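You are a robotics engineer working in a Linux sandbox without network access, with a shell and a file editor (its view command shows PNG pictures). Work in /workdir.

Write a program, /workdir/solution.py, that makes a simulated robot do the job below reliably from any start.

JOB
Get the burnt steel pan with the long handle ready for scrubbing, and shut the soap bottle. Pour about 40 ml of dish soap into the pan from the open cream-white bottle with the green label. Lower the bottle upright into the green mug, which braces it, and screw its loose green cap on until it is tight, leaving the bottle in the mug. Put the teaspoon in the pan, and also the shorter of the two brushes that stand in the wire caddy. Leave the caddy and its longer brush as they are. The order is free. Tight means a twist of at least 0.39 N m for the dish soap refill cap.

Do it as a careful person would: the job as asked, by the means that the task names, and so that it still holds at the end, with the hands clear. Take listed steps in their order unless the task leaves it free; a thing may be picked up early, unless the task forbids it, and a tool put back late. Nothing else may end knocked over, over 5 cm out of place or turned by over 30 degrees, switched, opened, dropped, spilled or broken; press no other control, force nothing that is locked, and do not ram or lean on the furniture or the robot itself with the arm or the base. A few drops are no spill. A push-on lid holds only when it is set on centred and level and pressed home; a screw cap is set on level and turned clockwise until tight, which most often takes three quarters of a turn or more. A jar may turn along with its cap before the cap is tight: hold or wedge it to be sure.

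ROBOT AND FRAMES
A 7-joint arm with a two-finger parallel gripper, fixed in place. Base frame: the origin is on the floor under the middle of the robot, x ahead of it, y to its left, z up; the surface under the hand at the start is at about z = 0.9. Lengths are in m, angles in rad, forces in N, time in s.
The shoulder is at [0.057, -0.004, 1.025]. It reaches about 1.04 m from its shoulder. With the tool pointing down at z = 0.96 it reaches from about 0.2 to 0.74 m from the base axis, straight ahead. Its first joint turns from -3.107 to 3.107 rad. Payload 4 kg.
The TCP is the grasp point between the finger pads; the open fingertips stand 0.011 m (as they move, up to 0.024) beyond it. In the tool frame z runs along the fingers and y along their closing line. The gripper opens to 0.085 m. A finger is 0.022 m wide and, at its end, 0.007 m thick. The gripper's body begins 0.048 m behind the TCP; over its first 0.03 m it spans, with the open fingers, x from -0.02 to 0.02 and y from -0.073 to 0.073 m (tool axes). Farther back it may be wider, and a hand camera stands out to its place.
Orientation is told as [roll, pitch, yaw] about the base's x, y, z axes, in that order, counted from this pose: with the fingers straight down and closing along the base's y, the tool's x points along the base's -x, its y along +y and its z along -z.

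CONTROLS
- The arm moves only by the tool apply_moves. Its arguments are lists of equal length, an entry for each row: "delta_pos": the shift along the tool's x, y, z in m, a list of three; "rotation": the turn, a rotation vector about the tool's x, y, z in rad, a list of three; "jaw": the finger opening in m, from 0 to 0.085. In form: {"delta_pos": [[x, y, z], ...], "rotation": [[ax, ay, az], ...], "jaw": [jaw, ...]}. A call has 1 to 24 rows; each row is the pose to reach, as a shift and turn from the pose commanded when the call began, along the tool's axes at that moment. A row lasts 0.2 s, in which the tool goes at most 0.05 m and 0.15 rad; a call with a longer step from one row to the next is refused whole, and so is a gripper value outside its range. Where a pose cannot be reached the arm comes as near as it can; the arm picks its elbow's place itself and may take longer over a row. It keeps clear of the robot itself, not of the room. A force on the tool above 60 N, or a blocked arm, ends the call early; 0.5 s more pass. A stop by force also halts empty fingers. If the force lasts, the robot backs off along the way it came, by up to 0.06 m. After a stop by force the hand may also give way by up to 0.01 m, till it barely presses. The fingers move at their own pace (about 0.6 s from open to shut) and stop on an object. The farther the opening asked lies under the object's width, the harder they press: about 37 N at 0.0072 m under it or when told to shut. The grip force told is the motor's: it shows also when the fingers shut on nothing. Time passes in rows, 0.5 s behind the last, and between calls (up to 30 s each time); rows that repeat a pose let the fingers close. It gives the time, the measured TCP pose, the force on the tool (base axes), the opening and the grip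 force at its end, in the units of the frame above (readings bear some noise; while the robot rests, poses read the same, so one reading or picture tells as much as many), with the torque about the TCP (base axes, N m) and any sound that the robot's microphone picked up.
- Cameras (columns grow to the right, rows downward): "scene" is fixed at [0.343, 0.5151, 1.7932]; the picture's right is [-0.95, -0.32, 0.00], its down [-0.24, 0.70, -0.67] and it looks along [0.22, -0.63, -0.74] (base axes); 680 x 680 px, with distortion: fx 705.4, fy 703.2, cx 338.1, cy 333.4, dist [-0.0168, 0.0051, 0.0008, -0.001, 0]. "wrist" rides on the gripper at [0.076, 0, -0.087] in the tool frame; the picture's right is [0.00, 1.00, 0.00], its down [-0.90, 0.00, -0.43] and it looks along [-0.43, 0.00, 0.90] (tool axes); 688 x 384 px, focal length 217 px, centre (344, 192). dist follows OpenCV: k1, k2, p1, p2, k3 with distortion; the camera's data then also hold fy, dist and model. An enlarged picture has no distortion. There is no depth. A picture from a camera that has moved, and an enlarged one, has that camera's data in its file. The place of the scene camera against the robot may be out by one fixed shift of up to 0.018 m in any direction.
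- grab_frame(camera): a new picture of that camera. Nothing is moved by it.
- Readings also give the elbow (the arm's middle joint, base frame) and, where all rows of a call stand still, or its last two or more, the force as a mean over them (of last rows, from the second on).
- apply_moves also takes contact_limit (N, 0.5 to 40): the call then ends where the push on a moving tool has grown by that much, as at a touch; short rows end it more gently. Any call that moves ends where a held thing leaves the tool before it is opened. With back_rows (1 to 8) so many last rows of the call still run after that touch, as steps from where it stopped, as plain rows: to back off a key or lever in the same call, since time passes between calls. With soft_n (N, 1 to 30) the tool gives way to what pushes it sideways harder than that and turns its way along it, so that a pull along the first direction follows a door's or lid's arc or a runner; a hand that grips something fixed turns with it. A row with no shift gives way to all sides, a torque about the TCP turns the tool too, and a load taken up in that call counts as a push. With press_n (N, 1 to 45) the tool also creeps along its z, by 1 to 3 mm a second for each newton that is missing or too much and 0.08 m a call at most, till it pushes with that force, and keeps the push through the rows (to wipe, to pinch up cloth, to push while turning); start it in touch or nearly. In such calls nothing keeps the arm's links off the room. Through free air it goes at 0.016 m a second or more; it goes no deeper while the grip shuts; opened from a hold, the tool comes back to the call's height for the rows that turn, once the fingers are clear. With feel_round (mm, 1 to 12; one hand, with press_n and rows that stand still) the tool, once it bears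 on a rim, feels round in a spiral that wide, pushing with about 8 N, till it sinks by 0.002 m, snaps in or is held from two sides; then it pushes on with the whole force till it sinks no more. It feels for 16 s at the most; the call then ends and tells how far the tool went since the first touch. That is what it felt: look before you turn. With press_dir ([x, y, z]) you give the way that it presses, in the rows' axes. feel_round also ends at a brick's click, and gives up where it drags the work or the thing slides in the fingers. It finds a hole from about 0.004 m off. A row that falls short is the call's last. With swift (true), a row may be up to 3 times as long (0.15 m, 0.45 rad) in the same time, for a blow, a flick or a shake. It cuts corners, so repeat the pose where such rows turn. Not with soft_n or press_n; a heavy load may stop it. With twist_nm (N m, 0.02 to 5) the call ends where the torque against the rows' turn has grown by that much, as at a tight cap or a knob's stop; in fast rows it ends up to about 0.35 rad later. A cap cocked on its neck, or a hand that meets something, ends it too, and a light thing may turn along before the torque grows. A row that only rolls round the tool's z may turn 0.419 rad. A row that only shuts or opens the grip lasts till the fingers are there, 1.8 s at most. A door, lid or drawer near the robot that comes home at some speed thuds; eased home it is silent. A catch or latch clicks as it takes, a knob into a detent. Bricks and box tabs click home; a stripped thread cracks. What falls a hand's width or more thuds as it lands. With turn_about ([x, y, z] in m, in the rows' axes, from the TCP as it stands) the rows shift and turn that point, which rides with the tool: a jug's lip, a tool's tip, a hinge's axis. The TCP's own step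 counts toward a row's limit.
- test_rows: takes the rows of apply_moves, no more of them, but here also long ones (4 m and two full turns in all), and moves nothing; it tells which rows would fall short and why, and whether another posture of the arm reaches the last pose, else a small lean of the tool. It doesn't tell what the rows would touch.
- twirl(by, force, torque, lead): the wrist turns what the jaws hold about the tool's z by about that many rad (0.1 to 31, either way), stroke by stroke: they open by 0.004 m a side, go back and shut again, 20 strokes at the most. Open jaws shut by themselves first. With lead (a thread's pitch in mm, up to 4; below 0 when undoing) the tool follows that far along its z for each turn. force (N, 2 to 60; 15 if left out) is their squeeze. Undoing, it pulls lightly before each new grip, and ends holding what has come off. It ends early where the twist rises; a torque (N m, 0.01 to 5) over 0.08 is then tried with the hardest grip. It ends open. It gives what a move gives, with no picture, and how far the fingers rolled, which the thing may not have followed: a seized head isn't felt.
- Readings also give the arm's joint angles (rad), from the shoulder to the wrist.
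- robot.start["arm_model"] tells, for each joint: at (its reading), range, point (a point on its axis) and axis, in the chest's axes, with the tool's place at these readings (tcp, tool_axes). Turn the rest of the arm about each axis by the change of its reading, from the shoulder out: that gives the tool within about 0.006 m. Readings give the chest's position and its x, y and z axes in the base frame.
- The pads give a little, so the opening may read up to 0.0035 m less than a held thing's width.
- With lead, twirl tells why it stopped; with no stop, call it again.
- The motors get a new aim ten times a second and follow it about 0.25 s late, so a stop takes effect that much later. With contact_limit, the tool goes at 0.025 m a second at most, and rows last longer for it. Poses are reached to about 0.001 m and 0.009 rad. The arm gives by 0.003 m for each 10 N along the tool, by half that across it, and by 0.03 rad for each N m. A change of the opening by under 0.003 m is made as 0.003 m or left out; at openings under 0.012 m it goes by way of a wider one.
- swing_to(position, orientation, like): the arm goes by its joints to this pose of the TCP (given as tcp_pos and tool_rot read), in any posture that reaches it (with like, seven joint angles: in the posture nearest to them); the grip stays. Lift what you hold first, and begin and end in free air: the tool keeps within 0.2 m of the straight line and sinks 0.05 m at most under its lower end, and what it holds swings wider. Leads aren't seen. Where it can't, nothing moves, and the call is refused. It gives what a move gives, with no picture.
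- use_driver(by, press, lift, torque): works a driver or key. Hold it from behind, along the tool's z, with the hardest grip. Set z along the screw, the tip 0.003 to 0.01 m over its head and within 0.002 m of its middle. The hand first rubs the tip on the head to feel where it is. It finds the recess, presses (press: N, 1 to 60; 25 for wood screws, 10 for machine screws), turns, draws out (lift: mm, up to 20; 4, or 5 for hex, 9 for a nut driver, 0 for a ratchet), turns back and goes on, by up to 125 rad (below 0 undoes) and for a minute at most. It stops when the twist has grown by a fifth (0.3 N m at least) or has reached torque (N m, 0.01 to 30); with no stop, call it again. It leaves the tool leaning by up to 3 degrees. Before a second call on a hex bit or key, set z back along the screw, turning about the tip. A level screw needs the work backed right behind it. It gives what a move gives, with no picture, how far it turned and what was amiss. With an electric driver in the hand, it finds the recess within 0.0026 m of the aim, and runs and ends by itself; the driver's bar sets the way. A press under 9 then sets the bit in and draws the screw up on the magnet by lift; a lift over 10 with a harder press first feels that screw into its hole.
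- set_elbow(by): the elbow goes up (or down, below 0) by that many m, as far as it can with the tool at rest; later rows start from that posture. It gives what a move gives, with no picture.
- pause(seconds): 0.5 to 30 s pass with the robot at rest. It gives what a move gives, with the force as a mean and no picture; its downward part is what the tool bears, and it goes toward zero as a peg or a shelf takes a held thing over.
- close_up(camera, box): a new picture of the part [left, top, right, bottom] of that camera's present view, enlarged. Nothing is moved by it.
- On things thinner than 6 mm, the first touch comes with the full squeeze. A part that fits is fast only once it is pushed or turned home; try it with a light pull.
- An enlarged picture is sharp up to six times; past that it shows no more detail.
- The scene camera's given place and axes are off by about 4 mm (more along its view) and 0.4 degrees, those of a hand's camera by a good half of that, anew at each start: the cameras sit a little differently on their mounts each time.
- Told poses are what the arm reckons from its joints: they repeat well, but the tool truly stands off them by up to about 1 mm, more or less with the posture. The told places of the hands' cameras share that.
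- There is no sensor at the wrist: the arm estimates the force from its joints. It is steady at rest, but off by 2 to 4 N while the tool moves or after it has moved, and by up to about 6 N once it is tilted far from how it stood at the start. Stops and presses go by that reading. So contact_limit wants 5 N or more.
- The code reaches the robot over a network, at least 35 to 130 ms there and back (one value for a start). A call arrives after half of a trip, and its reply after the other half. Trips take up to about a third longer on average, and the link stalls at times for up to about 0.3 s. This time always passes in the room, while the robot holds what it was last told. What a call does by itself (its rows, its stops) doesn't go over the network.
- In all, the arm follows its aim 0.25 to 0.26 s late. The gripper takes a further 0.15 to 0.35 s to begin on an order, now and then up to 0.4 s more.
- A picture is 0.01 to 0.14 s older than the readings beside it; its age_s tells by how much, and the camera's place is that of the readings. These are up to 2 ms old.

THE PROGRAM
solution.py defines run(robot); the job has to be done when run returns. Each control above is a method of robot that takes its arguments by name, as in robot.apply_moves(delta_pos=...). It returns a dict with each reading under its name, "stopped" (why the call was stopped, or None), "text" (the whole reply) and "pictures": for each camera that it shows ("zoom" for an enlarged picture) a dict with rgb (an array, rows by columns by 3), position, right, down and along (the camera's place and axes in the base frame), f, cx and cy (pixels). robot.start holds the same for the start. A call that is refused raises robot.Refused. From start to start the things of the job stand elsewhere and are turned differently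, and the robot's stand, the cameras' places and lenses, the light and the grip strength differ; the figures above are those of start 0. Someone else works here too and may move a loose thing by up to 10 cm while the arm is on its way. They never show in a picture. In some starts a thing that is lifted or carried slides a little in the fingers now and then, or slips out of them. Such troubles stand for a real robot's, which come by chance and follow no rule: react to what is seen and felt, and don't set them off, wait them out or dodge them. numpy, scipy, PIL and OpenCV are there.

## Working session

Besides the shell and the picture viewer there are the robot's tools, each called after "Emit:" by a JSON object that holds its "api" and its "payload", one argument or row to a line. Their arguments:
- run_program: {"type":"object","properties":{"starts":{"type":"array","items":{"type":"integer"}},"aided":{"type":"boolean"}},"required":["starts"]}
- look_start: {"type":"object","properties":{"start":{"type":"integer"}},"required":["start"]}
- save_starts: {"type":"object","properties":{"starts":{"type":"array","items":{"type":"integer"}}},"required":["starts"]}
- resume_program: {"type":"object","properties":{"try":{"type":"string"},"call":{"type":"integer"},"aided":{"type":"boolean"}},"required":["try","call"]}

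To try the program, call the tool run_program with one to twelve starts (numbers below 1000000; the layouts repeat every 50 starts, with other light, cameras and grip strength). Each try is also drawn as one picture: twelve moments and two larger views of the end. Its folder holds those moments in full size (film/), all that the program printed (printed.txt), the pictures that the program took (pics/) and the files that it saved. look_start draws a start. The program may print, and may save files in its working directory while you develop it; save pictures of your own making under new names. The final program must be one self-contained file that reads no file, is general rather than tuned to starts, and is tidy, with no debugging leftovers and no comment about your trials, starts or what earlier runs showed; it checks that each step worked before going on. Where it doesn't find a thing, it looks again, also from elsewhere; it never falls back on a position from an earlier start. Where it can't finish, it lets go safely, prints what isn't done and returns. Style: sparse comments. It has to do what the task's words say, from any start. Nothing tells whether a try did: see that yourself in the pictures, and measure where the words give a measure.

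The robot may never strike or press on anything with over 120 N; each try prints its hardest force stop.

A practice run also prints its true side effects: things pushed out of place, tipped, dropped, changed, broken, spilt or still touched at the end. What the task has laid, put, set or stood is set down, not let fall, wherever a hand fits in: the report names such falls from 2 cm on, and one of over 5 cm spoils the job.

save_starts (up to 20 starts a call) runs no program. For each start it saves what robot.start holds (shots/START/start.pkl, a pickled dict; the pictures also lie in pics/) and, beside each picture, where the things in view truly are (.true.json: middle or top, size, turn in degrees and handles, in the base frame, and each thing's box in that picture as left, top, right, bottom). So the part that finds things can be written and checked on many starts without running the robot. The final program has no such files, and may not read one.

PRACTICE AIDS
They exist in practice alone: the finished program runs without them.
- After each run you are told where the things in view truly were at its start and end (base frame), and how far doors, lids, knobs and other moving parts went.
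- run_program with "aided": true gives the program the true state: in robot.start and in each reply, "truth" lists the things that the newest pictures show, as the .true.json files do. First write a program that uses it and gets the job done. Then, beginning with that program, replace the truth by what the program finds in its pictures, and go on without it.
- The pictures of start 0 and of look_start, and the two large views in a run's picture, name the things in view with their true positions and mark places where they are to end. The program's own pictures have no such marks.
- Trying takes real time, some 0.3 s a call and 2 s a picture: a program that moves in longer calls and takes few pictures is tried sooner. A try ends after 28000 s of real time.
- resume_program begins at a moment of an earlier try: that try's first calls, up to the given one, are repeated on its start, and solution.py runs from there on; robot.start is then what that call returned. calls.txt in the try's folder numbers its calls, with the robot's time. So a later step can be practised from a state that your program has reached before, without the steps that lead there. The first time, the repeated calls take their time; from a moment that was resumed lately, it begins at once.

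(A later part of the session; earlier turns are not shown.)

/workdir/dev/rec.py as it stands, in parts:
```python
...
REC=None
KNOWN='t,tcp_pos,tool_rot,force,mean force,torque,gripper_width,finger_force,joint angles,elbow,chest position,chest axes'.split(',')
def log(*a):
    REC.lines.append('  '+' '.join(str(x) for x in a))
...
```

Emit:
{"api": "run_program", "payload": {
  "starts": [6,8,9,10],
  "aided": true
}}

```text
start 6: the program ran to its end; ended at 383 s after 228 calls; force stops 0; side effects: none; picture: runs/030_start6/film.png
truly, at the start (base frame, m): dish soap refill bottle middle [0.644, -0.299, 0.995], turned -90.0 degrees; burnt milk pan middle [0.763, -0.175, 0.949], turned 90.0 degrees; used mug middle [0.227, -0.181, 0.947], turned -24.0 degrees; used teaspoon middle [0.502, -0.27, 0.907], turned -124.0 degrees; coconut fibre pot brush middle [0.763, 0.135, 1.004], turned 130.0 degrees; tap spout middle [0.673, 0.318, 1.193], turned to 0.0 degrees (shut 0.0, open 55.0); tap lever middle [0.782, 0.23, 1.033], turned to 0.0 degrees (shut 0.0, open 18.0); wooden dish brush middle [0.81, 0.14, 1.03], turned 146.0 degrees; tap heat hub middle [0.77, 0.255, 0.997], turned to -0.0 degrees (shut 0.0, open 70.0); clip jaw middle [0.723, 0.066, 0.924], turned to -0.0 degrees (shut -20.0, open 24.0); soap pump middle [0.791, 0.026, 1.051], slid to -0.0 (shut 0.0, open 0.011); wire hanging clip middle [0.747, 0.067, 0.935], turned -90.0 degrees; pump collar middle [0.798, 0.026, 0.985], turned -91.0 degrees; dish soap refill cap middle [0.48, -0.15, 0.909], turned -90.0 degrees
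truly, at the end (base frame, m): dish soap refill bottle middle [0.212, -0.174, 1.002], turned -146.0 degrees; burnt milk pan middle [0.763, -0.175, 0.949], turned 90.0 degrees; used mug middle [0.228, -0.182, 0.947], turned -27.0 degrees; used teaspoon middle [0.764, -0.277, 0.946], turned 158.0 degrees; coconut fibre pot brush middle [0.774, -0.247, 0.957], turned 109.0 degrees; soap pump middle [0.791, 0.028, 1.051], slid to -0.0 (shut 0.0, open 0.011); pump collar middle [0.798, 0.028, 0.985], turned -91.0 degrees; soap dispenser middle [0.798, 0.028, 0.98], turned -91.0 degrees; wire hanging clip middle [0.747, 0.068, 0.935], turned -90.0 degrees; clip jaw middle [0.723, 0.067, 0.924], turned to -0.0 degrees (shut -20.0, open 24.0); wire sink caddy middle [0.805, 0.085, 0.958], turned -90.0 degrees; greasy dinner plate middle [0.575, -0.52, 0.912], turned -90.0 degrees; wooden dish brush middle [0.81, 0.142, 1.03], turned 145.0 degrees; striped knitted scrubber middle [0.729, 0.071, 0.86], its own corners [[0.726, 0.114, 0.813], [0.727, 0.038, 0.805], [0.735, 0.028, 0.906], [0.727, 0.102, 0.914]], 14% lying open; used teacup middle [0.8, -0.615, 0.931], turned -60.0 degrees
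truly, parts that move: tap spout turns from 0 (shut) to 55 (open) degrees: 0 at the start, 0 to 0 on the way, 0 at the end; tap lever turns from 0 (shut) to 18 (open) degrees: 0 at the start, 0 to 0 on the way, 0 at the end; tap heat hub turns from 0 (shut) to 70 (open) degrees: -0 at the start, -0 to -0 on the way, -0 at the end; clip jaw turns from -20 (shut) to 24 (open) degrees: -0 at the start, -0 to -0 on the way, -0 at the end; soap pump slides from 0 (shut) to 11 (open) mm: -0 at the start, -0 to -0 on the way, -0 at the end; cutlery unit drawer slides from 0 (shut) to 565 (open) mm: 0 at the start, 0 to 0 on the way, 0 at the end
standing 297.7 0.0
dose -1 102 3.9 34 298.3 262.7 True
dose -1 54 2.7 5 264.6 255.7 True
hollow 0.29 None
cap on [-0.3  0.8 -9.6] [ 0.8  0.  27. ]
twists [-0.01  0.01  0.   -0.01 -0.06 -0.13 -0.01] 10
twists [0.37 0.55 0.35 0.28 0.3  0.45 0.42] 19

start 8: the program ran to its end; ended at 378 s after 221 calls; force stops 0; side effects: none; picture: runs/030_start8/film.png
truly, at the start (base frame, m): dish soap refill bottle middle [0.626, -0.218, 0.995], turned 120.0 degrees; burnt milk pan middle [0.763, -0.175, 0.949], turned 90.0 degrees; used mug middle [0.232, -0.303, 0.947], turned 144.0 degrees; used teaspoon middle [0.482, -0.285, 0.907], turned -173.0 degrees; coconut fibre pot brush middle [0.762, 0.135, 1.004], turned 130.0 degrees; dish soap refill cap middle [0.48, -0.15, 0.909], turned -90.0 degrees; tap spout middle [0.673, 0.318, 1.193], turned to 0.0 degrees (shut 0.0, open 55.0); soap pump middle [0.791, 0.026, 1.051], slid to -0.0 (shut 0.0, open 0.011); clip jaw middle [0.723, 0.066, 0.924], turned to -0.0 degrees (shut -20.0, open 24.0)
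truly, at the end (base frame, m): dish soap refill bottle middle [0.244, -0.314, 1.002], turned 71.0 degrees; burnt milk pan middle [0.763, -0.175, 0.949], turned 90.0 degrees; used mug middle [0.23, -0.303, 0.947], turned 141.0 degrees; used teaspoon middle [0.766, -0.276, 0.945], turned 161.0 degrees; coconut fibre pot brush middle [0.774, -0.247, 0.957], turned 110.0 degrees; soap pump middle [0.791, 0.028, 1.051], slid to -0.0 (shut 0.0, open 0.011); pump collar middle [0.798, 0.028, 0.985], turned -91.0 degrees; soap dispenser middle [0.798, 0.028, 0.98], turned -91.0 degrees; wire hanging clip middle [0.747, 0.068, 0.935], turned -90.0 degrees; clip jaw middle [0.723, 0.067, 0.924], turned to -0.0 degrees (shut -20.0, open 24.0); wire sink caddy middle [0.805, 0.085, 0.958], turned -90.0 degrees; greasy dinner plate middle [0.575, -0.52, 0.912], turned -90.0 degrees; striped knitted scrubber middle [0.729, 0.071, 0.86], its own corners [[0.726, 0.114, 0.813], [0.727, 0.038, 0.805], [0.735, 0.028, 0.906], [0.727, 0.102, 0.914]], 14% lying open; used teacup middle [0.8, -0.615, 0.931], turned -60.0 degrees
truly, parts that move: tap spout turns from 0 (shut) to 55 (open) degrees: 0 at the start, 0 to 0 on the way, 0 at the end; soap pump slides from 0 (shut) to 11 (open) mm: -0 at the start, -0 to -0 on the way, -0 at the end; clip jaw turns from -20 (shut) to 24 (open) degrees: -0 at the start, -0 to -0 on the way, -0 at the end; cutlery unit drawer slides from 0 (shut) to 565 (open) mm: 0 at the start, 0 to 0 on the way, 0 at the end; tap lever turns from 0 (shut) to 18 (open) degrees: 0 at the start, 0 to 0 on the way, 0 at the end; tap heat hub turns from 0 (shut) to 70 (open) degrees: -0 at the start, -0 to -0 on the way, -0 at the end
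standing 295.8 0.0
dose -1 108 3.1 33 295.8 260.2 True
dose -1 46 4.7 5 260.8 255.7 True
hollow 0.3 None
cap on [ 0.   0.2 -9.7] [ 0.4  0.  27. ]
twists [-0.2   0.06 -0.22 -0.07 -0.1  -0.11 -0.02] 10
twists [-0.02 -0.24  0.21  0.3   0.47  0.29  0.33] 16

start 9: the program ran to its end; ended at 468 s after 277 calls; force stops 0; side effects: none; picture: runs/030_start9/film.png
truly, at the start (base frame, m): dish soap refill bottle middle [0.614, -0.227, 0.995], turned 169.0 degrees; burnt milk pan middle [0.807, -0.149, 0.949], turned 60.0 degrees; used mug middle [0.33, -0.092, 0.947], turned 20.0 degrees; used teaspoon middle [0.467, -0.234, 0.907], turned -107.0 degrees; coconut fibre pot brush middle [0.763, 0.185, 1.004], turned 130.0 degrees; dish soap refill cap middle [0.48, -0.1, 0.909], turned -90.0 degrees
truly, at the end (base frame, m): dish soap refill bottle middle [0.314, -0.099, 1.002], turned 169.0 degrees; burnt milk pan middle [0.807, -0.149, 0.949], turned 60.0 degrees; used mug middle [0.331, -0.093, 0.947], turned 18.0 degrees; used teaspoon middle [0.774, -0.236, 0.944], turned 164.0 degrees; coconut fibre pot brush middle [0.78, -0.209, 0.957], turned 123.0 degrees; soap pump middle [0.79, 0.078, 1.051], slid to -0.0 (shut 0.0, open 0.011); pump collar middle [0.797, 0.078, 0.985], turned -91.0 degrees; soap dispenser middle [0.797, 0.078, 0.98], turned -91.0 degrees; wire hanging clip middle [0.746, 0.118, 0.935], turned -90.0 degrees; clip jaw middle [0.722, 0.117, 0.924], turned to -0.0 degrees (shut -20.0, open 24.0); greasy dinner plate middle [0.575, -0.47, 0.912], turned -90.0 degrees; wire sink caddy middle [0.804, 0.135, 0.958], turned -90.0 degrees; wooden dish brush middle [0.809, 0.192, 1.03], turned 145.0 degrees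; striped knitted scrubber middle [0.729, 0.12, 0.86], its own corners [[0.726, 0.164, 0.813], [0.728, 0.088, 0.805], [0.735, 0.078, 0.906], [0.727, 0.152, 0.914]], 13% lying open; used teacup middle [0.8, -0.565, 0.931], turned -60.0 degrees; dish soap refill cap middle [0.314, -0.099, 1.092], turned 63.0 degrees
truly, parts that move: cutlery unit drawer slides from 0 (shut) to 565 (open) mm: 0 at the start, 0 to 0 on the way, 0 at the end; soap pump slides from 0 (shut) to 11 (open) mm: -0 at the start, -0 to -0 on the way, -0 at the end; clip jaw turns from -20 (shut) to 24 (open) degrees: -0 at the start, -0 to -0 on the way, -0 at the end; tap lever turns from 0 (shut) to 18 (open) degrees: 0 at the start, 0 to 0 on the way, 0 at the end; tap spout turns from 0 (shut) to 55 (open) degrees: 0 at the start, 0 to 0 on the way, 0 at the end; tap heat hub turns from 0 (shut) to 70 (open) degrees: -0 at the start, -0 to -0 on the way, -0 at the end
standing 295.1 0.0
dose -1 100 4.3 34 295.1 257.6 True
dose -1 39 4.7 4 258.9 251.9 True
hollow 0.2 None
TROUBLE cap the cap does not go on the neck 
hollow 0.25 None
cap on [ 0.1  0.  -9.4] [-0.5  0.  27.4]
twists [ 0.14  0.14  0.13  0.11  0.17 -0.03  0.14] 10
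twists [-0.03  0.14  0.24  0.54  0.6   0.58  0.46] 15
JUMP 189 spoon/take_rod:spoon/close_in:spoon/feel/go spoon [0.467, -0.234, 0.907] [0.435, -0.287, 0.908] 6
TROUBLE spoon the spoon was not where the hand went for it 
TROUBLE spoon the spoon did not come up with the hand stopped in row 4: the held thing left the tool; the commande

start 10: the program ran to its end; ended at 561 s after 333 calls; force stops 0; side effects: none; picture: runs/030_start10/film.png
truly, at the start (base frame, m): dish soap refill bottle middle [0.631, -0.102, 0.995], turned -65.0 degrees; burnt milk pan middle [0.763, -0.125, 0.949], turned 90.0 degrees; used mug middle [0.248, -0.448, 0.947], turned 151.0 degrees; used teaspoon middle [0.456, -0.179, 0.907], turned 31.0 degrees; coconut fibre pot brush middle [0.762, 0.185, 1.004], turned 130.0 degrees; dish soap refill cap middle [0.48, -0.1, 0.909], turned -90.0 degrees
truly, at the end (base frame, m): dish soap refill bottle middle [0.266, -0.458, 1.002], turned -93.0 degrees; burnt milk pan middle [0.763, -0.125, 0.949], turned 89.0 degrees; used mug middle [0.252, -0.446, 0.947], turned 141.0 degrees; used teaspoon middle [0.768, -0.224, 0.946], turned 164.0 degrees; coconut fibre pot brush middle [0.766, -0.191, 0.982], turned 63.0 degrees; soap pump middle [0.791, 0.078, 1.051], slid to -0.0 (shut 0.0, open 0.011); pump collar middle [0.798, 0.077, 0.985], turned -91.0 degrees; soap dispenser middle [0.798, 0.077, 0.98], turned -91.0 degrees; wire hanging clip middle [0.747, 0.118, 0.935], turned -90.0 degrees; clip jaw middle [0.723, 0.117, 0.924], turned to -0.0 degrees (shut -20.0, open 24.0); greasy dinner plate middle [0.575, -0.47, 0.912], turned -90.0 degrees; wire sink caddy middle [0.805, 0.135, 0.958], turned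 -90.0 degrees; striped knitted scrubber middle [0.729, 0.12, 0.86], its own corners [[0.726, 0.163, 0.813], [0.727, 0.088, 0.805], [0.735, 0.077, 0.906], [0.727, 0.152, 0.915]], 14% lying open; used teacup middle [0.8, -0.565, 0.931], turned -60.0 degrees
truly, parts that move: tap spout turns from 0 (shut) to 55 (open) degrees: 0 at the start, 0 to 0 on the way, 0 at the end; cutlery unit drawer slides from 0 (shut) to 565 (open) mm: 0 at the start, 0 to 0 on the way, 0 at the end; soap pump slides from 0 (shut) to 11 (open) mm: -0 at the start, -0 to -0 on the way, -0 at the end; clip jaw turns from -20 (shut) to 24 (open) degrees: -0 at the start, -0 to -0 on the way, -0 at the end; tap lever turns from 0 (shut) to 18 (open) degrees: 0 at the start, 0 to 0 on the way, 0 at the end; tap heat hub turns from 0 (shut) to 70 (open) degrees: -0 at the start, -0 to -0 on the way, -0 at the end
standing 295.1 0.0
dose -1 98 4.5 34 295.1 248.8 False
TROUBLE soap the dose is not measured out 
standing 264.6 30.5
dose -1 65 3.3 10 262.7 246.2 True
hollow 0.27 None
cap on [ 0.6 -1.  -9.5] [ 0.2 -0.  26.5]
twists [0.24 0.13 0.11 0.09 0.02 0.16 0.13] 10
twists [0.13 0.15 0.41 0.49 0.22 0.54 0.48] 16
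TROUBLE brush the pan was not found 
JUMP 281 let_go/put_down/release/grip brush [0.459, -0.172, 0.928] [0.462, -0.183, 0.932] 116
```

```bash
cd /workdir/dev; sed -i "s/chest position,chest axes'/chest position,chest axes,joints allow a turn about the tool\\\\'s z of'/" rec.py; cat > lg.sh <<'E'
# lg.sh RUN pattern [before] [after] [width]
sed "s/ joints allow a turn about the tool's z of: \[[^]]*\]//; s/pNone w0.0000 FNone//; s/: the force on the tool changed by as much as was[a-z ]*//; s/apply_moves //" /workdir/runs/$1/log.txt | grep -h -B${3:-0} -A${4:-0} "$2" | grep -v '^--' | cut -c1-${5:-200}
E
cat > tw.sh <<'E'
for d in /workdir/runs/$1*; do echo -n "${d##*start}: "; grep -A1 "rub_round " $d/log.txt | grep -o "bottle\[[^]]*\] y[-0-9]*\|cap\[[^]]*\] y[-0-9]*\|mug\[[^]]*\] y[-0-9]*\|twist .*" | python3 -c "
import sys,re
b=c=m=None;o=[]
for l in sys.stdin:
    n=[float(x) for x in re.findall(r'-?\d+\.?\d*(?:e[-+]\d+)?',l)]
    if l[0]=='b': b=n[-1]
    elif l[0]=='c': c=n[-1]
    elif l[0]=='m': m=n[-1]
    else: o.append('[%s b%s %.2f F%d (%.0f,%.0f,%.0f)]'%(None if b is None or c is None else int((c-b)%360),None if b is None else int(b),n[2],n[5],*n[6:9]))
print(' '.join(o[-${2:-8}:]))"; done
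E
sh tw.sh 030 9; sh lg.sh 030_start9 "set_cap/\(check\|slip\|lift\|travel\|held\)" 0 1 | head -24
```

```text
10: [109 b-78 0.02 F50 (-0,-0,22)] [93 b-78 0.16 F50 (0,-0,22)] [77 b-78 0.13 F53 (0,-0,22)] [61 b-78 0.15 F45 (0,1,21)] [48 b-80 0.41 F48 (0,1,20)] [45 b-83 0.49 F48 (2,2,20)] [44 b-86 0.22 F51 (2,1,20)] [44 b-90 0.54 F52 (2,1,20)] [44 b-93 0.48 F49 (3,0,20)]
6: [79 b-91 0.04 F48 (1,-1,21)] [66 b-93 0.30 F49 (2,-1,21)] [63 b-99 0.37 F53 (1,-1,21)] [64 b-107 0.55 F54 (2,-1,21)] [64 b-115 0.35 F50 (1,-1,21)] [63 b-122 0.28 F50 (1,-1,21)] [64 b-130 0.30 F53 (0,-1,21)] [63 b-138 0.45 F51 (0,-1,21)] [63 b-145 0.42 F53 (0,-1,21)]
8: [277 b103 -0.10 F52 (1,-1,21)] [262 b103 -0.11 F51 (0,-1,20)] [245 b103 -0.02 F50 (0,-1,20)] [229 b103 -0.24 F50 (1,-0,20)] [216 b101 0.21 F50 (1,-1,20)] [215 b94 0.30 F49 (2,-1,20)] [213 b87 0.47 F50 (1,-0,20)] [214 b79 0.29 F54 (1,-1,20)] [214 b71 0.33 F52 (1,-1,20)]
9: [335 b-169 0.11 F52 (1,-0,22)] [319 b-169 0.17 F51 (1,-0,22)] [303 b-169 -0.03 F52 (1,-0,21)] [287 b-169 0.14 F52 (1,-0,21)] [272 b-169 0.24 F48 (2,-0,21)] [258 b-170 0.54 F49 (2,-0,21)] [254 b-175 0.60 F54 (1,-0,21)] [254 b177 0.58 F51 (1,-0,21)] [254 b169 0.46 F53 (1,-1,21)]
91 163.2 cap/set_cap/travel/move p[0.4806, -0.1004, 0.9864] w0.0525 F[0.9, 0.4, 0.5]  
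92 0.0 close_up cap/set_cap/close_in:cap/check:cap/glance:cap/close_up    
96 0.0 close_up cap/set_cap/held_cap/close_up    
  held cap [ 0.44 -0.37] 0.76
97 169.7 cap/set_cap/lift p[0.4809, -0.1003, 0.9774] w0.0355 F[0.6, 0.2, -0.1]  cap[0.48, -0.1, 0.958] y-90 t0
98 173.9 cap/set_cap/travel/move p[0.3044, -0.1159, 1.18] w0.0355 F[1.5, -0.2, 0.4]  cap[0.304, -0.117, 1.166] y-11 t1
99 0.0 close_up cap/set_cap/check:bottle/glance:bottle/close_up    
  score 0.83
100 175.3 cap/set_cap/slip_on/move p[0.317, -0.0946, 1.144] w0.0355 F[0.5, 0.2, 0.7]  cap[0.316, -0.095, 1.13] y-11 t1
101 178.5 cap/set_cap/slip_on/feel/go p[0.3146, -0.0943, 1.12] w0.0355 F[-0.5, 0.2, 3.3]  cap[0.314, -0.095, 1.106] y-11 t0
102 180.0 cap/set_cap/move p[0.3061, -0.1162, 1.179] w0.0355 F[-0.2, 1.5, -0.2]  cap[0.305, -0.117, 1.165] y-11 t1
103 0.0 close_up cap/set_cap/check:bottle/glance:bottle/close_up    
  score 0.86
104 181.3 cap/set_cap/slip_on/move p[0.315, -0.0937, 1.1448] w0.0355 F[0.6, -0.9, 0.8]  cap[0.314, -0.095, 1.131] y-11 t1
105 184.4 cap/set_cap/slip_on/feel/go p[0.3157, -0.0946, 1.1201] w0.0355 F[0.3, -0.9, 3.0]  cap[0.315, -0.095, 1.106] y-11 t1
106 186.0 cap/set_cap/move p[0.3063, -0.1158, 1.1789] w0.0355 F[0.0, 0.0, -0.4]  cap[0.306, -0.117, 1.165] y-10 t0
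107 0.0 close_up cap/set_cap/check:bottle/glance:bottle/close_up    cap[0.305, -0.116, 1.164] y-10 t0
  score 0.84
108 187.3 cap/set_cap/slip_on/move p[0.3154, -0.0931, 1.1454] w0.0355 F[1.0, 0.0, 0.5]  cap[0.315, -0.094, 1.131] y-11 t1
109 190.6 cap/set_cap/slip_on/feel/go p[0.3148, -0.0944, 1.1198] w0.0355 F[-0.8, 0.2, 5.4]  cap[0.314, -0.095, 1.106] y-11 t1
110 192.2 cap/set_cap/move p[0.3057, -0.1155, 1.1782] w0.0355 F[0.8, 0.6, -0.3]  cap[0.305, -0.116, 1.164] y-11 t0
124 215.8 cap/set_cap/travel/move p[0.6122, -0.2282, 0.987] w0.0525 F[0.8, 0.5, -0.3]  
125 0.0 close_up cap/set_cap/close_in:cap/check:cap/glance:cap/close_up    
129 0.0 close_up cap/set_cap/held_cap/close_up    
```

```bash
cd /workdir/dev; sh lg.sh 030_start10 "brush/lay\|brush/draw\|brush/take_rod.*\(clasp\|lift\)" 0 2 170| head -60
```

```text
215 385.6 brush/draw_brush/grip p[0.6797, 0.1801, 0.9991] w0.0380 F[-1.5, -0.7, -4.0]  
216 386.4 brush/draw_brush/move p[0.6963, 0.18, 1.002] w0.0380 F[-1.4, 0.1, -2.5]  
217 389.4 brush/draw_brush/feel/go p[0.7555, 0.18, 1.0034] w0.0380 F[-2.9, -0.6, -1.8]  
218 390.8 brush/draw_brush/grip p[0.7554, 0.1801, 1.0033] w0.0239 F[-3.1, -0.7, -1.7]  
219 392.6 brush/draw_brush/clasp:brush/grip p[0.7554, 0.1797, 1.0043] w0.0164 F[-1.8, -1.4, -2.3]  brush[0.763, 0.185, 1.004] y129 t4
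220 397.1 brush/draw_brush/lift p[0.7296, 0.189, 1.0872] w0.0164 F[-3.1, -0.5, -2.7]  brush[0.737, 0.194, 1.087] y129 t7 long[0.81, 0.191, 1.03] y145 t6 wire[0.805, 0.135
221 398.9 brush/draw_brush/move p[0.6298, 0.1877, 1.1072] w0.0164 F[-2.2, -0.9, -2.2]  brush[0.638, 0.193, 1.107] y125 t8
222 403.9 brush/lay/travel/move p[0.767, -0.1914, 1.0632] w0.0164 F[0.9, 1.5, -1.4]  brush[0.772, -0.186, 1.053] y97 t50
223 0.0 close_up brush/lay/moved:pan/close_up    
224 0.0 grab_frame brush/lay/moved:pan/frame    brush[0.771, -0.186, 1.053] y97 t50
  moved pan 0.34 0.35 [0.009 0.039 0.   ]
225 408.1 brush/lay/feel/go p[0.765, -0.1928, 0.9974] w0.0164 F[0.7, -0.8, -0.8]  brush[0.77, -0.188, 0.987] y95 t55
226 410.5 brush/lay/feel/go p[0.7654, -0.1921, 0.9749] w0.0164 F[1.5, 0.1, 2.0]  pan[0.763, -0.125, 0.949] y89 t0 spoon[0.769, -0.224, 0.946] y164 t39 brush[0.771, -0.187
  laid [0.0001 0.0002 0.002 ] False 0.0164
227 0.0 close_up brush/lay/moved:pan/close_up    brush[0.77, -0.187, 0.964] y94 t55
228 0.0 grab_frame brush/lay/moved:pan/frame    
  moved pan 0.0 0.45 [ 0.009 -0.006  0.   ]
229 412.7 brush/lay/move p[0.7649, -0.1928, 1.0617] w0.0164 F[1.6, 0.0, -2.2]  spoon[0.768, -0.224, 0.946] y164 t39 brush[0.77, -0.188, 1.051] y95 t55
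230 413.5 brush/lay/find:pan/confirm:pan/hover:pan/travel/move p[0.7264, -0.181, 1.0607] w0.0164 F[-0.3, -1.5, -1.3]  brush[0.732, -0.176, 1.05] y95 t55
231 416.5 swing_to brush/lay/find:pan/confirm:pan/hover:pan/travel/swing p[0.7228, -0.1943, 1.1325] w0.0164 F[-0.2, -0.4, -1.0]   brush[0.726, -0.188, 1.121] y88 t68
232 0.0 close_up brush/lay/find:pan/confirm:pan/check:pan/glance:pan/close_up    
  score 0.0
  measure pan None
233 419.2 pause brush/lay/find:pan/wait p[0.7229, -0.194, 1.1324] w0.0164 F[-0.3, -0.4, -1.0]   
234 0.0 grab_frame brush/lay/find:pan/frame    
  locate pan (array([ 0.79796658, -0.1468872 ,  0.9       ]), np.float64(1.7802358370342162), np.float64(0.4158194003799509))
235 420.9 brush/lay/find:pan/confirm:pan/hover:pan/travel/move p[0.7731, -0.1419, 1.125] w0.0164 F[0.5, 0.6, -2.7]  brush[0.778, -0.136, 1.114] y98 t57
236 0.0 close_up brush/lay/find:pan/confirm:pan/check:pan/glance:pan/close_up    brush[0.778, -0.136, 1.115] y98 t57
  score 0.67
  measure pan (array([ 0.80096658, -0.1828872 ,  0.9       ]), np.float64(1.7802358370342162))
237 422.0 brush/lay/find:pan/confirm:pan/hover:pan/travel/move p[0.7776, -0.1757, 1.1259] w0.0164 F[-0.8, 0.7, -1.2]  brush[0.782, -0.17, 1.115] y96 t57
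238 0.0 close_up brush/lay/find:pan/confirm:pan/check:pan/glance:pan/close_up    brush[0.782, -0.172, 1.115] y96 t57
  score 0.14
  measure pan None
239 426.0 brush/lay/find:pan/sweep/travel/move p[0.3093, -0.0054, 1.2782] w0.0164 F[0.7, 0.5, -0.8]  brush[0.314, 0.001, 1.268] y104 t54
240 0.0 grab_frame brush/lay/find:pan/sweep/frame    
241 429.4 swing_to brush/lay/find:pan/sweep/travel/swing p[0.3943, 0.1337, 1.28] w0.0164 F[-1.0, 0.6, -2.3]   brush[0.4, 0.141, 1.271] y123 t37
242 0.0 grab_frame brush/lay/find:pan/sweep/frame    
243 433.1 swing_to brush/lay/find:pan/sweep/travel/swing p[0.3845, -0.0327, 1.2801] w0.0164 F[1.0, -0.1, -0.4]   brush[0.389, -0.026, 1.27] y109 t55
244 REFUSED swing_to it found no way there; nothing moved
244 REFUSED swing_to it found no way there; nothing moved
244 434.7 swing_to brush/lay/find:pan/sweep/travel/swing/swing/swing p[0.3823, -0.0651, 1.2681] w0.0164 F[-0.4, 1.0, -0.5]   brush[0.387, -0.058, 1.258] y110 t54
245 REFUSED swing_to it found no way there; nothing moved
245 436.9 brush/lay/find:pan/sweep/travel/go p[0.3639, -0.1926, 1.2795] w0.0164 F[-0.3, -0.6, -0.5]  brush[0.371, -0.187, 1.271] y111 t37
246 0.0 grab_frame brush/lay/find:pan/sweep/frame    
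247 439.4 brush/lay/find:pan/sweep/travel/move p[0.4233, -0.2088, 1.28] w0.0164 F[0.6, -0.7, -2.0]  brush[0.427, -0.203, 1.269] y69 t77
248 0.0 grab_frame brush/lay/find:pan/sweep/frame    
249 REFUSED swing_to it found no way there; nothing moved
249 442.1 swing_to brush/lay/find:pan/sweep/travel/swing/swing p[0.2999, -0.2306, 1.2998] w0.0164 F[0.6, -0.4, -1.0]   brush[0.306, -0.226, 1.29] y68 t66
250 REFUSED swing_to it found no way there; nothing moved
250 REFUSED swing_to it found no way there; nothing moved
250 444.2 brush/lay/find:pan/sweep/travel/go p[0.2122, -0.1983, 1.2798] w0.0164 F[0.3, 0.5, -1.8]  brush[0.22, -0.196, 1.269] y64 t54
251 0.0 grab_frame brush/lay/find:pan/sweep/frame    brush[0.219, -0.196, 1.27] y64 t54
  locate pan (array([ 0.75696658, -0.2103872 ,  0.9       ]), np.float64(1.5707963267948966), np.float64(0.5687167610545916))
252 449.1 brush/lay/find:pan/confirm:pan/hover:pan/travel/move p[0.7119, -0.1991, 1.1335] w0.0164 F[0.2, -1.9, -2.0]  brush[0.716, -0.193, 1.122] y84 t73
253 0.0 close_up brush/lay/find:pan/confirm:pan/check:pan/glance:pan/close_up    
  score 0.0
  measure pan None
254 453.0 brush/lay/find:pan/confirm:pan/hover:pan/travel/move p[0.5165, -0.538, 1.1243] w0.0164 F[-1.7, -1.4, -1.4]  brush[0.524, -0.537, 1.113] y58 t61
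255 0.0 close_up brush/lay/find:pan/confirm:pan/check:pan/glance:pan/close_up    
```

```bash
cd /workdir/runs; cut -c1-420 010_start4/printed.txt | head -8; cut -c1-150 012_start4/printed.txt | tail -12;  cut -c1-130 013_start4/printed.txt | tail -12; grep -n "twirl" ../dev/e*.py | cut -c1-200
```

```text
['t: 145.5', 'tcp_pos: [0.2849, -0.1914, 1.114]', 'tool_rot: [0.0, -0.007, 0.944]', 'force: [-1.2, 0.3, 0.2]', 'mean force: [-1.09, 0.24, -0.12]', 'torque: [0.0, -0.24, -0.1]', 'gripper_width: 0.0541', 'finger_force: 0.0', 'fingers rolled: 2.007', 'strokes: 2']
    [('bottle', [0.284, -0.191, 1.002], 164.0, 0, [0.907, 1.097]), ('ed mug', [0.294, -0.175, 0.947], 61.0, 0, [0.9, 0.995]), ('ll cap', [0.284, -0.191, 1.095], 157.0, 0, [1.086, 1.104])]
['t: 160.5', 'tcp_pos: [0.2845, -0.1915, 1.1135]', 'tool_rot: [0.002, -0.004, -0.003]', 'force: [0.3, -0.4, -0.3]', 'mean force: [0.36, -0.39, -0.54]', 'torque: [0.01, 0.03, -0.1]', 'gripper_width: 0.0541', 'finger_force: 0.0', 'fingers rolled: 2.007', 'strokes: 2']
    [('bottle', [0.285, -0.191, 1.002], 120.0, 0, [0.907, 1.097]), ('ed mug', [0.294, -0.175, 0.947], 61.0, 0, [0.9, 0.995]), ('ll cap', [0.285, -0.191, 1.094], 42.0, 0, [1.086, 1.103])]
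['t: 182.7', 'tcp_pos: [0.2845, -0.1913, 1.1129]', 'tool_rot: [-0.003, -0.009, 0.105]', 'force: [1.6, -0.2, 1.5]', 'mean force: [1.36, -0.49, 0.99]', 'torque: [0.09, 0.19, -0.06]', 'gripper_width: 0.0541', 'finger_force: 0.1', 'fingers rolled: 2.007', 'strokes: 2']
    [('bottle', [0.285, -0.191, 1.002], 81.0, 0, [0.907, 1.097]), ('ed mug', [0.294, -0.175, 0.947], 61.0, 0, [0.9, 0.995]), ('ll cap', [0.285, -0.191, 1.093], -72.0, 0, [1.085, 1.102])]
['t: 204.6', 'tcp_pos: [0.2844, -0.1923, 1.1128]', 'tool_rot: [-0.012, -0.009, 0.211]', 'force: [0.8, 0.1, 0.6]', 'mean force: [0.7, 0.37, 0.6]', 'torque: [-0.13, -0.06, 0.03]', 'gripper_width: 0.0541', 'finger_force: 0.0', 'fingers rolled: 2.007', 'strokes: 2']
    [('bottle', [0.285, -0.191, 1.002], 26.0, 0, [0.907, 1.097]), ('ed mug', [0.294, -0.175, 0.947], 61.0, 0, [0.9, 0.995]), ('ll cap', [0.285, -0.191, 1.093], 174.0, 0, [1.084, 1.102])]
177.7 [0.2869, -0.1907, 1.1109] -167 [-2.1, -0.3, 29.5] 0.31 b -54.0 m 59.0 c 40.0 rel 94.0 
178.9 [0.287, -0.191, 1.1109] -167 [-2.4, 0.2, 33.9] 0.08 b -54.0 m 59.0 c 40.0 rel 94.0 
180.1 [0.2872, -0.1908, 1.1089] -173 [-2.3, 0.2, 31.8] 0.26 b -56.0 m 59.0 c 38.0 rel 94.0 
181.4 [0.2874, -0.1905, 1.1069] -179 [-0.6, -0.6, 31.9] 0.3 b -57.0 m 59.0 c 36.0 rel 93.0 
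182.7 [0.2873, -0.1904, 1.1058] -180 [-1.2, -1.2, 36.8] 0.0 b -58.0 m 59.0 c 36.0 rel 94.0 
183.9 [0.2879, -0.1905, 1.1015] 174 [-1.5, 0.3, 33.7] -0.01 b -58.0 m 58.0 c 36.0 rel 94.0 
185.1 [0.2881, -0.1907, 1.0994] 169 [-1.7, 0.7, 37.5] 0.38 b -59.0 m 58.0 c 34.0 rel 93.0 
186.3 [0.2882, -0.1911, 1.096] 169 [-0.6, 1.7, 37.3] 0.12 b -59.0 m 58.0 c 34.0 rel 93.0 
187.5 [0.2883, -0.1909, 1.093] 163 [-0.9, -0.2, 39.5] 0.42 b -62.0 m 58.0 c 31.0 rel 93.0 
188.8 [0.2884, -0.191, 1.0929] 157 [-1.7, 0.8, 46.6] 0.45 b -68.0 m 58.0 c 25.0 rel 93.0 
190.0 [0.2882, -0.191, 1.0929] 151 [-2.8, 1.3, 46.6] 0.31 b -74.0 m 57.0 c 19.0 rel 93.0 
191.9 [0.2886, -0.1918, 1.093] 151 [-0.8, 0.3, -0.6] -0.02 b -74.0 m 57.0 c 19.0 rel 93.0 
188.7 [0.2877, -0.1912, 1.124] 169 [-2.7, 0.2, 43.2] 0.42 0.026 b -69.0 m 58.0 c 17.0 rel 86.0 
189.9 [0.2873, -0.1916, 1.124] 163 [-2.5, 1.6, 45.4] 0.37 0.026 b -75.0 m 58.0 c 11.0 rel 86.0 
191.3 [0.2874, -0.1917, 1.124] 162 [-2.4, 1.6, 45.6] 0.1 0.0265 b -76.0 m 57.0 c 11.0 rel 87.0 
192.4 [0.2874, -0.1917, 1.124] 162 [-2.4, 1.6, 45.6] 0.01 0.0265 b -76.0 m 57.0 c 11.0 rel 87.0 
193.5 [0.2874, -0.1917, 1.124] 162 [-2.4, 1.5, 45.6] 0.0 0.026 b -76.0 m 57.0 c 11.0 rel 87.0 
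STOP stopped in row 1: the held thing left the tool; the commanded pose is now the measured one
194.5 [0.2853, -0.191, 1.136] 162 [0.1, -1.1, -1.6] -0.29 0.0237 b -76.0 m 57.0 c 11.0 rel 87.0 
[0.02, -0.19, -0.23]
[0.16, -0.07, -0.14]
[0.07, -0.36, -0.2]
[-0.04, -0.41, -0.01]
[0.26, -0.23, -0.09]
```

```bash
cd /workdir/dev && ls -la . src && wc -l src/*.py rec.py && ls /workdir
```

```text
.:
total 232
drwxr-xr-x 4 agent agent 4096 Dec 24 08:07 .
drwxr-xr-x 8 agent agent 4096 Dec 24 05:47 ..
-rw-r--r-- 1 agent agent  175 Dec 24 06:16 bx.sh
-rw-r--r-- 1 agent agent 2177 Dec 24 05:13 collect.py
-rw-r--r-- 1 agent agent  773 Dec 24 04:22 common.py
-rw-r--r-- 1 agent agent 2796 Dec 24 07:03 data.py
-rw-r--r-- 1 agent agent  946 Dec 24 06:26 dbg.py
-rw-r--r-- 1 agent agent 1064 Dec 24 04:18 e1.py
-rw-r--r-- 1 agent agent 1492 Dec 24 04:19 e2.py
-rw-r--r-- 1 agent agent 1201 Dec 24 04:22 e3.py
-rw-r--r-- 1 agent agent 1325 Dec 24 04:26 e4.py
-rw-r--r-- 1 agent agent 1511 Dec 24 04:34 e5.py
-rw-r--r-- 1 agent agent 1101 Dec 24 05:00 e6.py
-rw-r--r-- 1 agent agent 1659 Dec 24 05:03 e7.py
-rw-r--r-- 1 agent agent  770 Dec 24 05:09 e8.py
-rw-r--r-- 1 agent agent  187 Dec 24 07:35 ed.py
-rw-r--r-- 1 agent agent 3307 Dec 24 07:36 fake.py
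-rw-r--r-- 1 agent agent 1215 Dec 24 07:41 fake_more.py
-rw-r--r-- 1 agent agent 1251 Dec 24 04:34 kin0.py
-rw-r--r-- 1 agent agent  132 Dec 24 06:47 l.py
-rw-r--r-- 1 agent agent  310 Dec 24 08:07 lg.sh
-rw-r--r-- 1 agent agent 2394 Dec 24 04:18 lib0.py
-rw-r--r-- 1 agent agent  630 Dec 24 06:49 r1.py
-rw-r--r-- 1 agent agent 1052 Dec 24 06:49 r2.py
-rw-r--r-- 1 agent agent  617 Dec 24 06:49 r3.py
-rw-r--r-- 1 agent agent  594 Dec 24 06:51 r4.py
-rw-r--r-- 1 agent agent  621 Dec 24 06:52 r5.py
-rw-r--r-- 1 agent agent  863 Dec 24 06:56 r6.py
-rw-r--r-- 1 agent agent  442 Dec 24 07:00 r7.py
-rw-r--r-- 1 agent agent 3458 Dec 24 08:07 rec.py
-rw-r--r-- 1 agent agent  861 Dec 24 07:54 res.py
-rw-r--r-- 1 agent agent  229 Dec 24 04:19 sh.py
drwxr-xr-x 2 agent agent 4096 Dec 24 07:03 src
drwxr-xr-x 2 agent agent 4096 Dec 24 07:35 src_old
-rw-r--r-- 1 agent agent 1532 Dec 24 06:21 stub.py
-rw-r--r-- 1 agent agent  512 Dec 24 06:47 sv.py
-rw-r--r-- 1 agent agent  705 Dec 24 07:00 t.py
-rw-r--r-- 1 agent agent  671 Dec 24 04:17 t1.py
-rw-r--r-- 1 agent agent  734 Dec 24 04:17 t2.py
-rw-r--r-- 1 agent agent 2270 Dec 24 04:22 t3.py
-rw-r--r-- 1 agent agent  758 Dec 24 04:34 t4.py
-rw-r--r-- 1 agent agent 1064 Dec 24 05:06 t5.py
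-rw-r--r-- 1 agent agent 1267 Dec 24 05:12 t6.py
-rw-r--r-- 1 agent agent  422 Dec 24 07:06 t7.py
-rw-r--r-- 1 agent agent 1245 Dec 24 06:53 tc.py
-rw-r--r-- 1 agent agent  701 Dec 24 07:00 tcal.py
-rw-r--r-- 1 agent agent  453 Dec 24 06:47 tcapon.py
-rw-r--r-- 1 agent agent 2380 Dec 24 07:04 tk.py
-rw-r--r-- 1 agent agent  890 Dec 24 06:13 tlev.py
-rw-r--r-- 1 agent agent  684 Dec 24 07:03 tm.py
-rw-r--r-- 1 agent agent 2576 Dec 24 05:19 tplan.py
-rw-r--r-- 1 agent agent 1058 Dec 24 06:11 tprof.py
-rw-r--r-- 1 agent agent  858 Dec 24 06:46 trel.py
-rw-r--r-- 1 agent agent  839 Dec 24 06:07 tunw.py
-rw-r--r-- 1 agent agent  593 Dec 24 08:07 tw.sh
-rw-r--r-- 1 agent agent 1033 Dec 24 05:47 x1.py
-rw-r--r-- 1 agent agent 1072 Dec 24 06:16 x2.py
-rw-r--r-- 1 agent agent 1012 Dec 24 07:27 x3.py

src:
total 116
drwxr-xr-x 2 agent agent  4096 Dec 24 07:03 .
drwxr-xr-x 4 agent agent  4096 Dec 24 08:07 ..
-rw-r--r-- 1 agent agent  6903 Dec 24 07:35 a_base.py
-rw-r--r-- 1 agent agent 13019 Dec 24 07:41 b_arm.py
-rw-r--r-- 1 agent agent  7251 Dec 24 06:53 c_cam.py
-rw-r--r-- 1 agent agent 11068 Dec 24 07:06 d_a_score.py
-rw-r--r-- 1 agent agent 11569 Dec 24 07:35 d_fit.py
-rw-r--r-- 1 agent agent 17893 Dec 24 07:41 e_eyes.py
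-rw-r--r-- 1 agent agent 10344 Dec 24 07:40 f_plan.py
-rw-r--r-- 1 agent agent 19504 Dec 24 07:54 g_job.py
   171 src/a_base.py
   270 src/b_arm.py
   140 src/c_cam.py
   203 src/d_a_score.py
   228 src/d_fit.py
   337 src/e_eyes.py
   170 src/f_plan.py
   413 src/g_job.py
    59 rec.py
  1991 total
dev
pics
runs
shots
solution.py
start0
view
```

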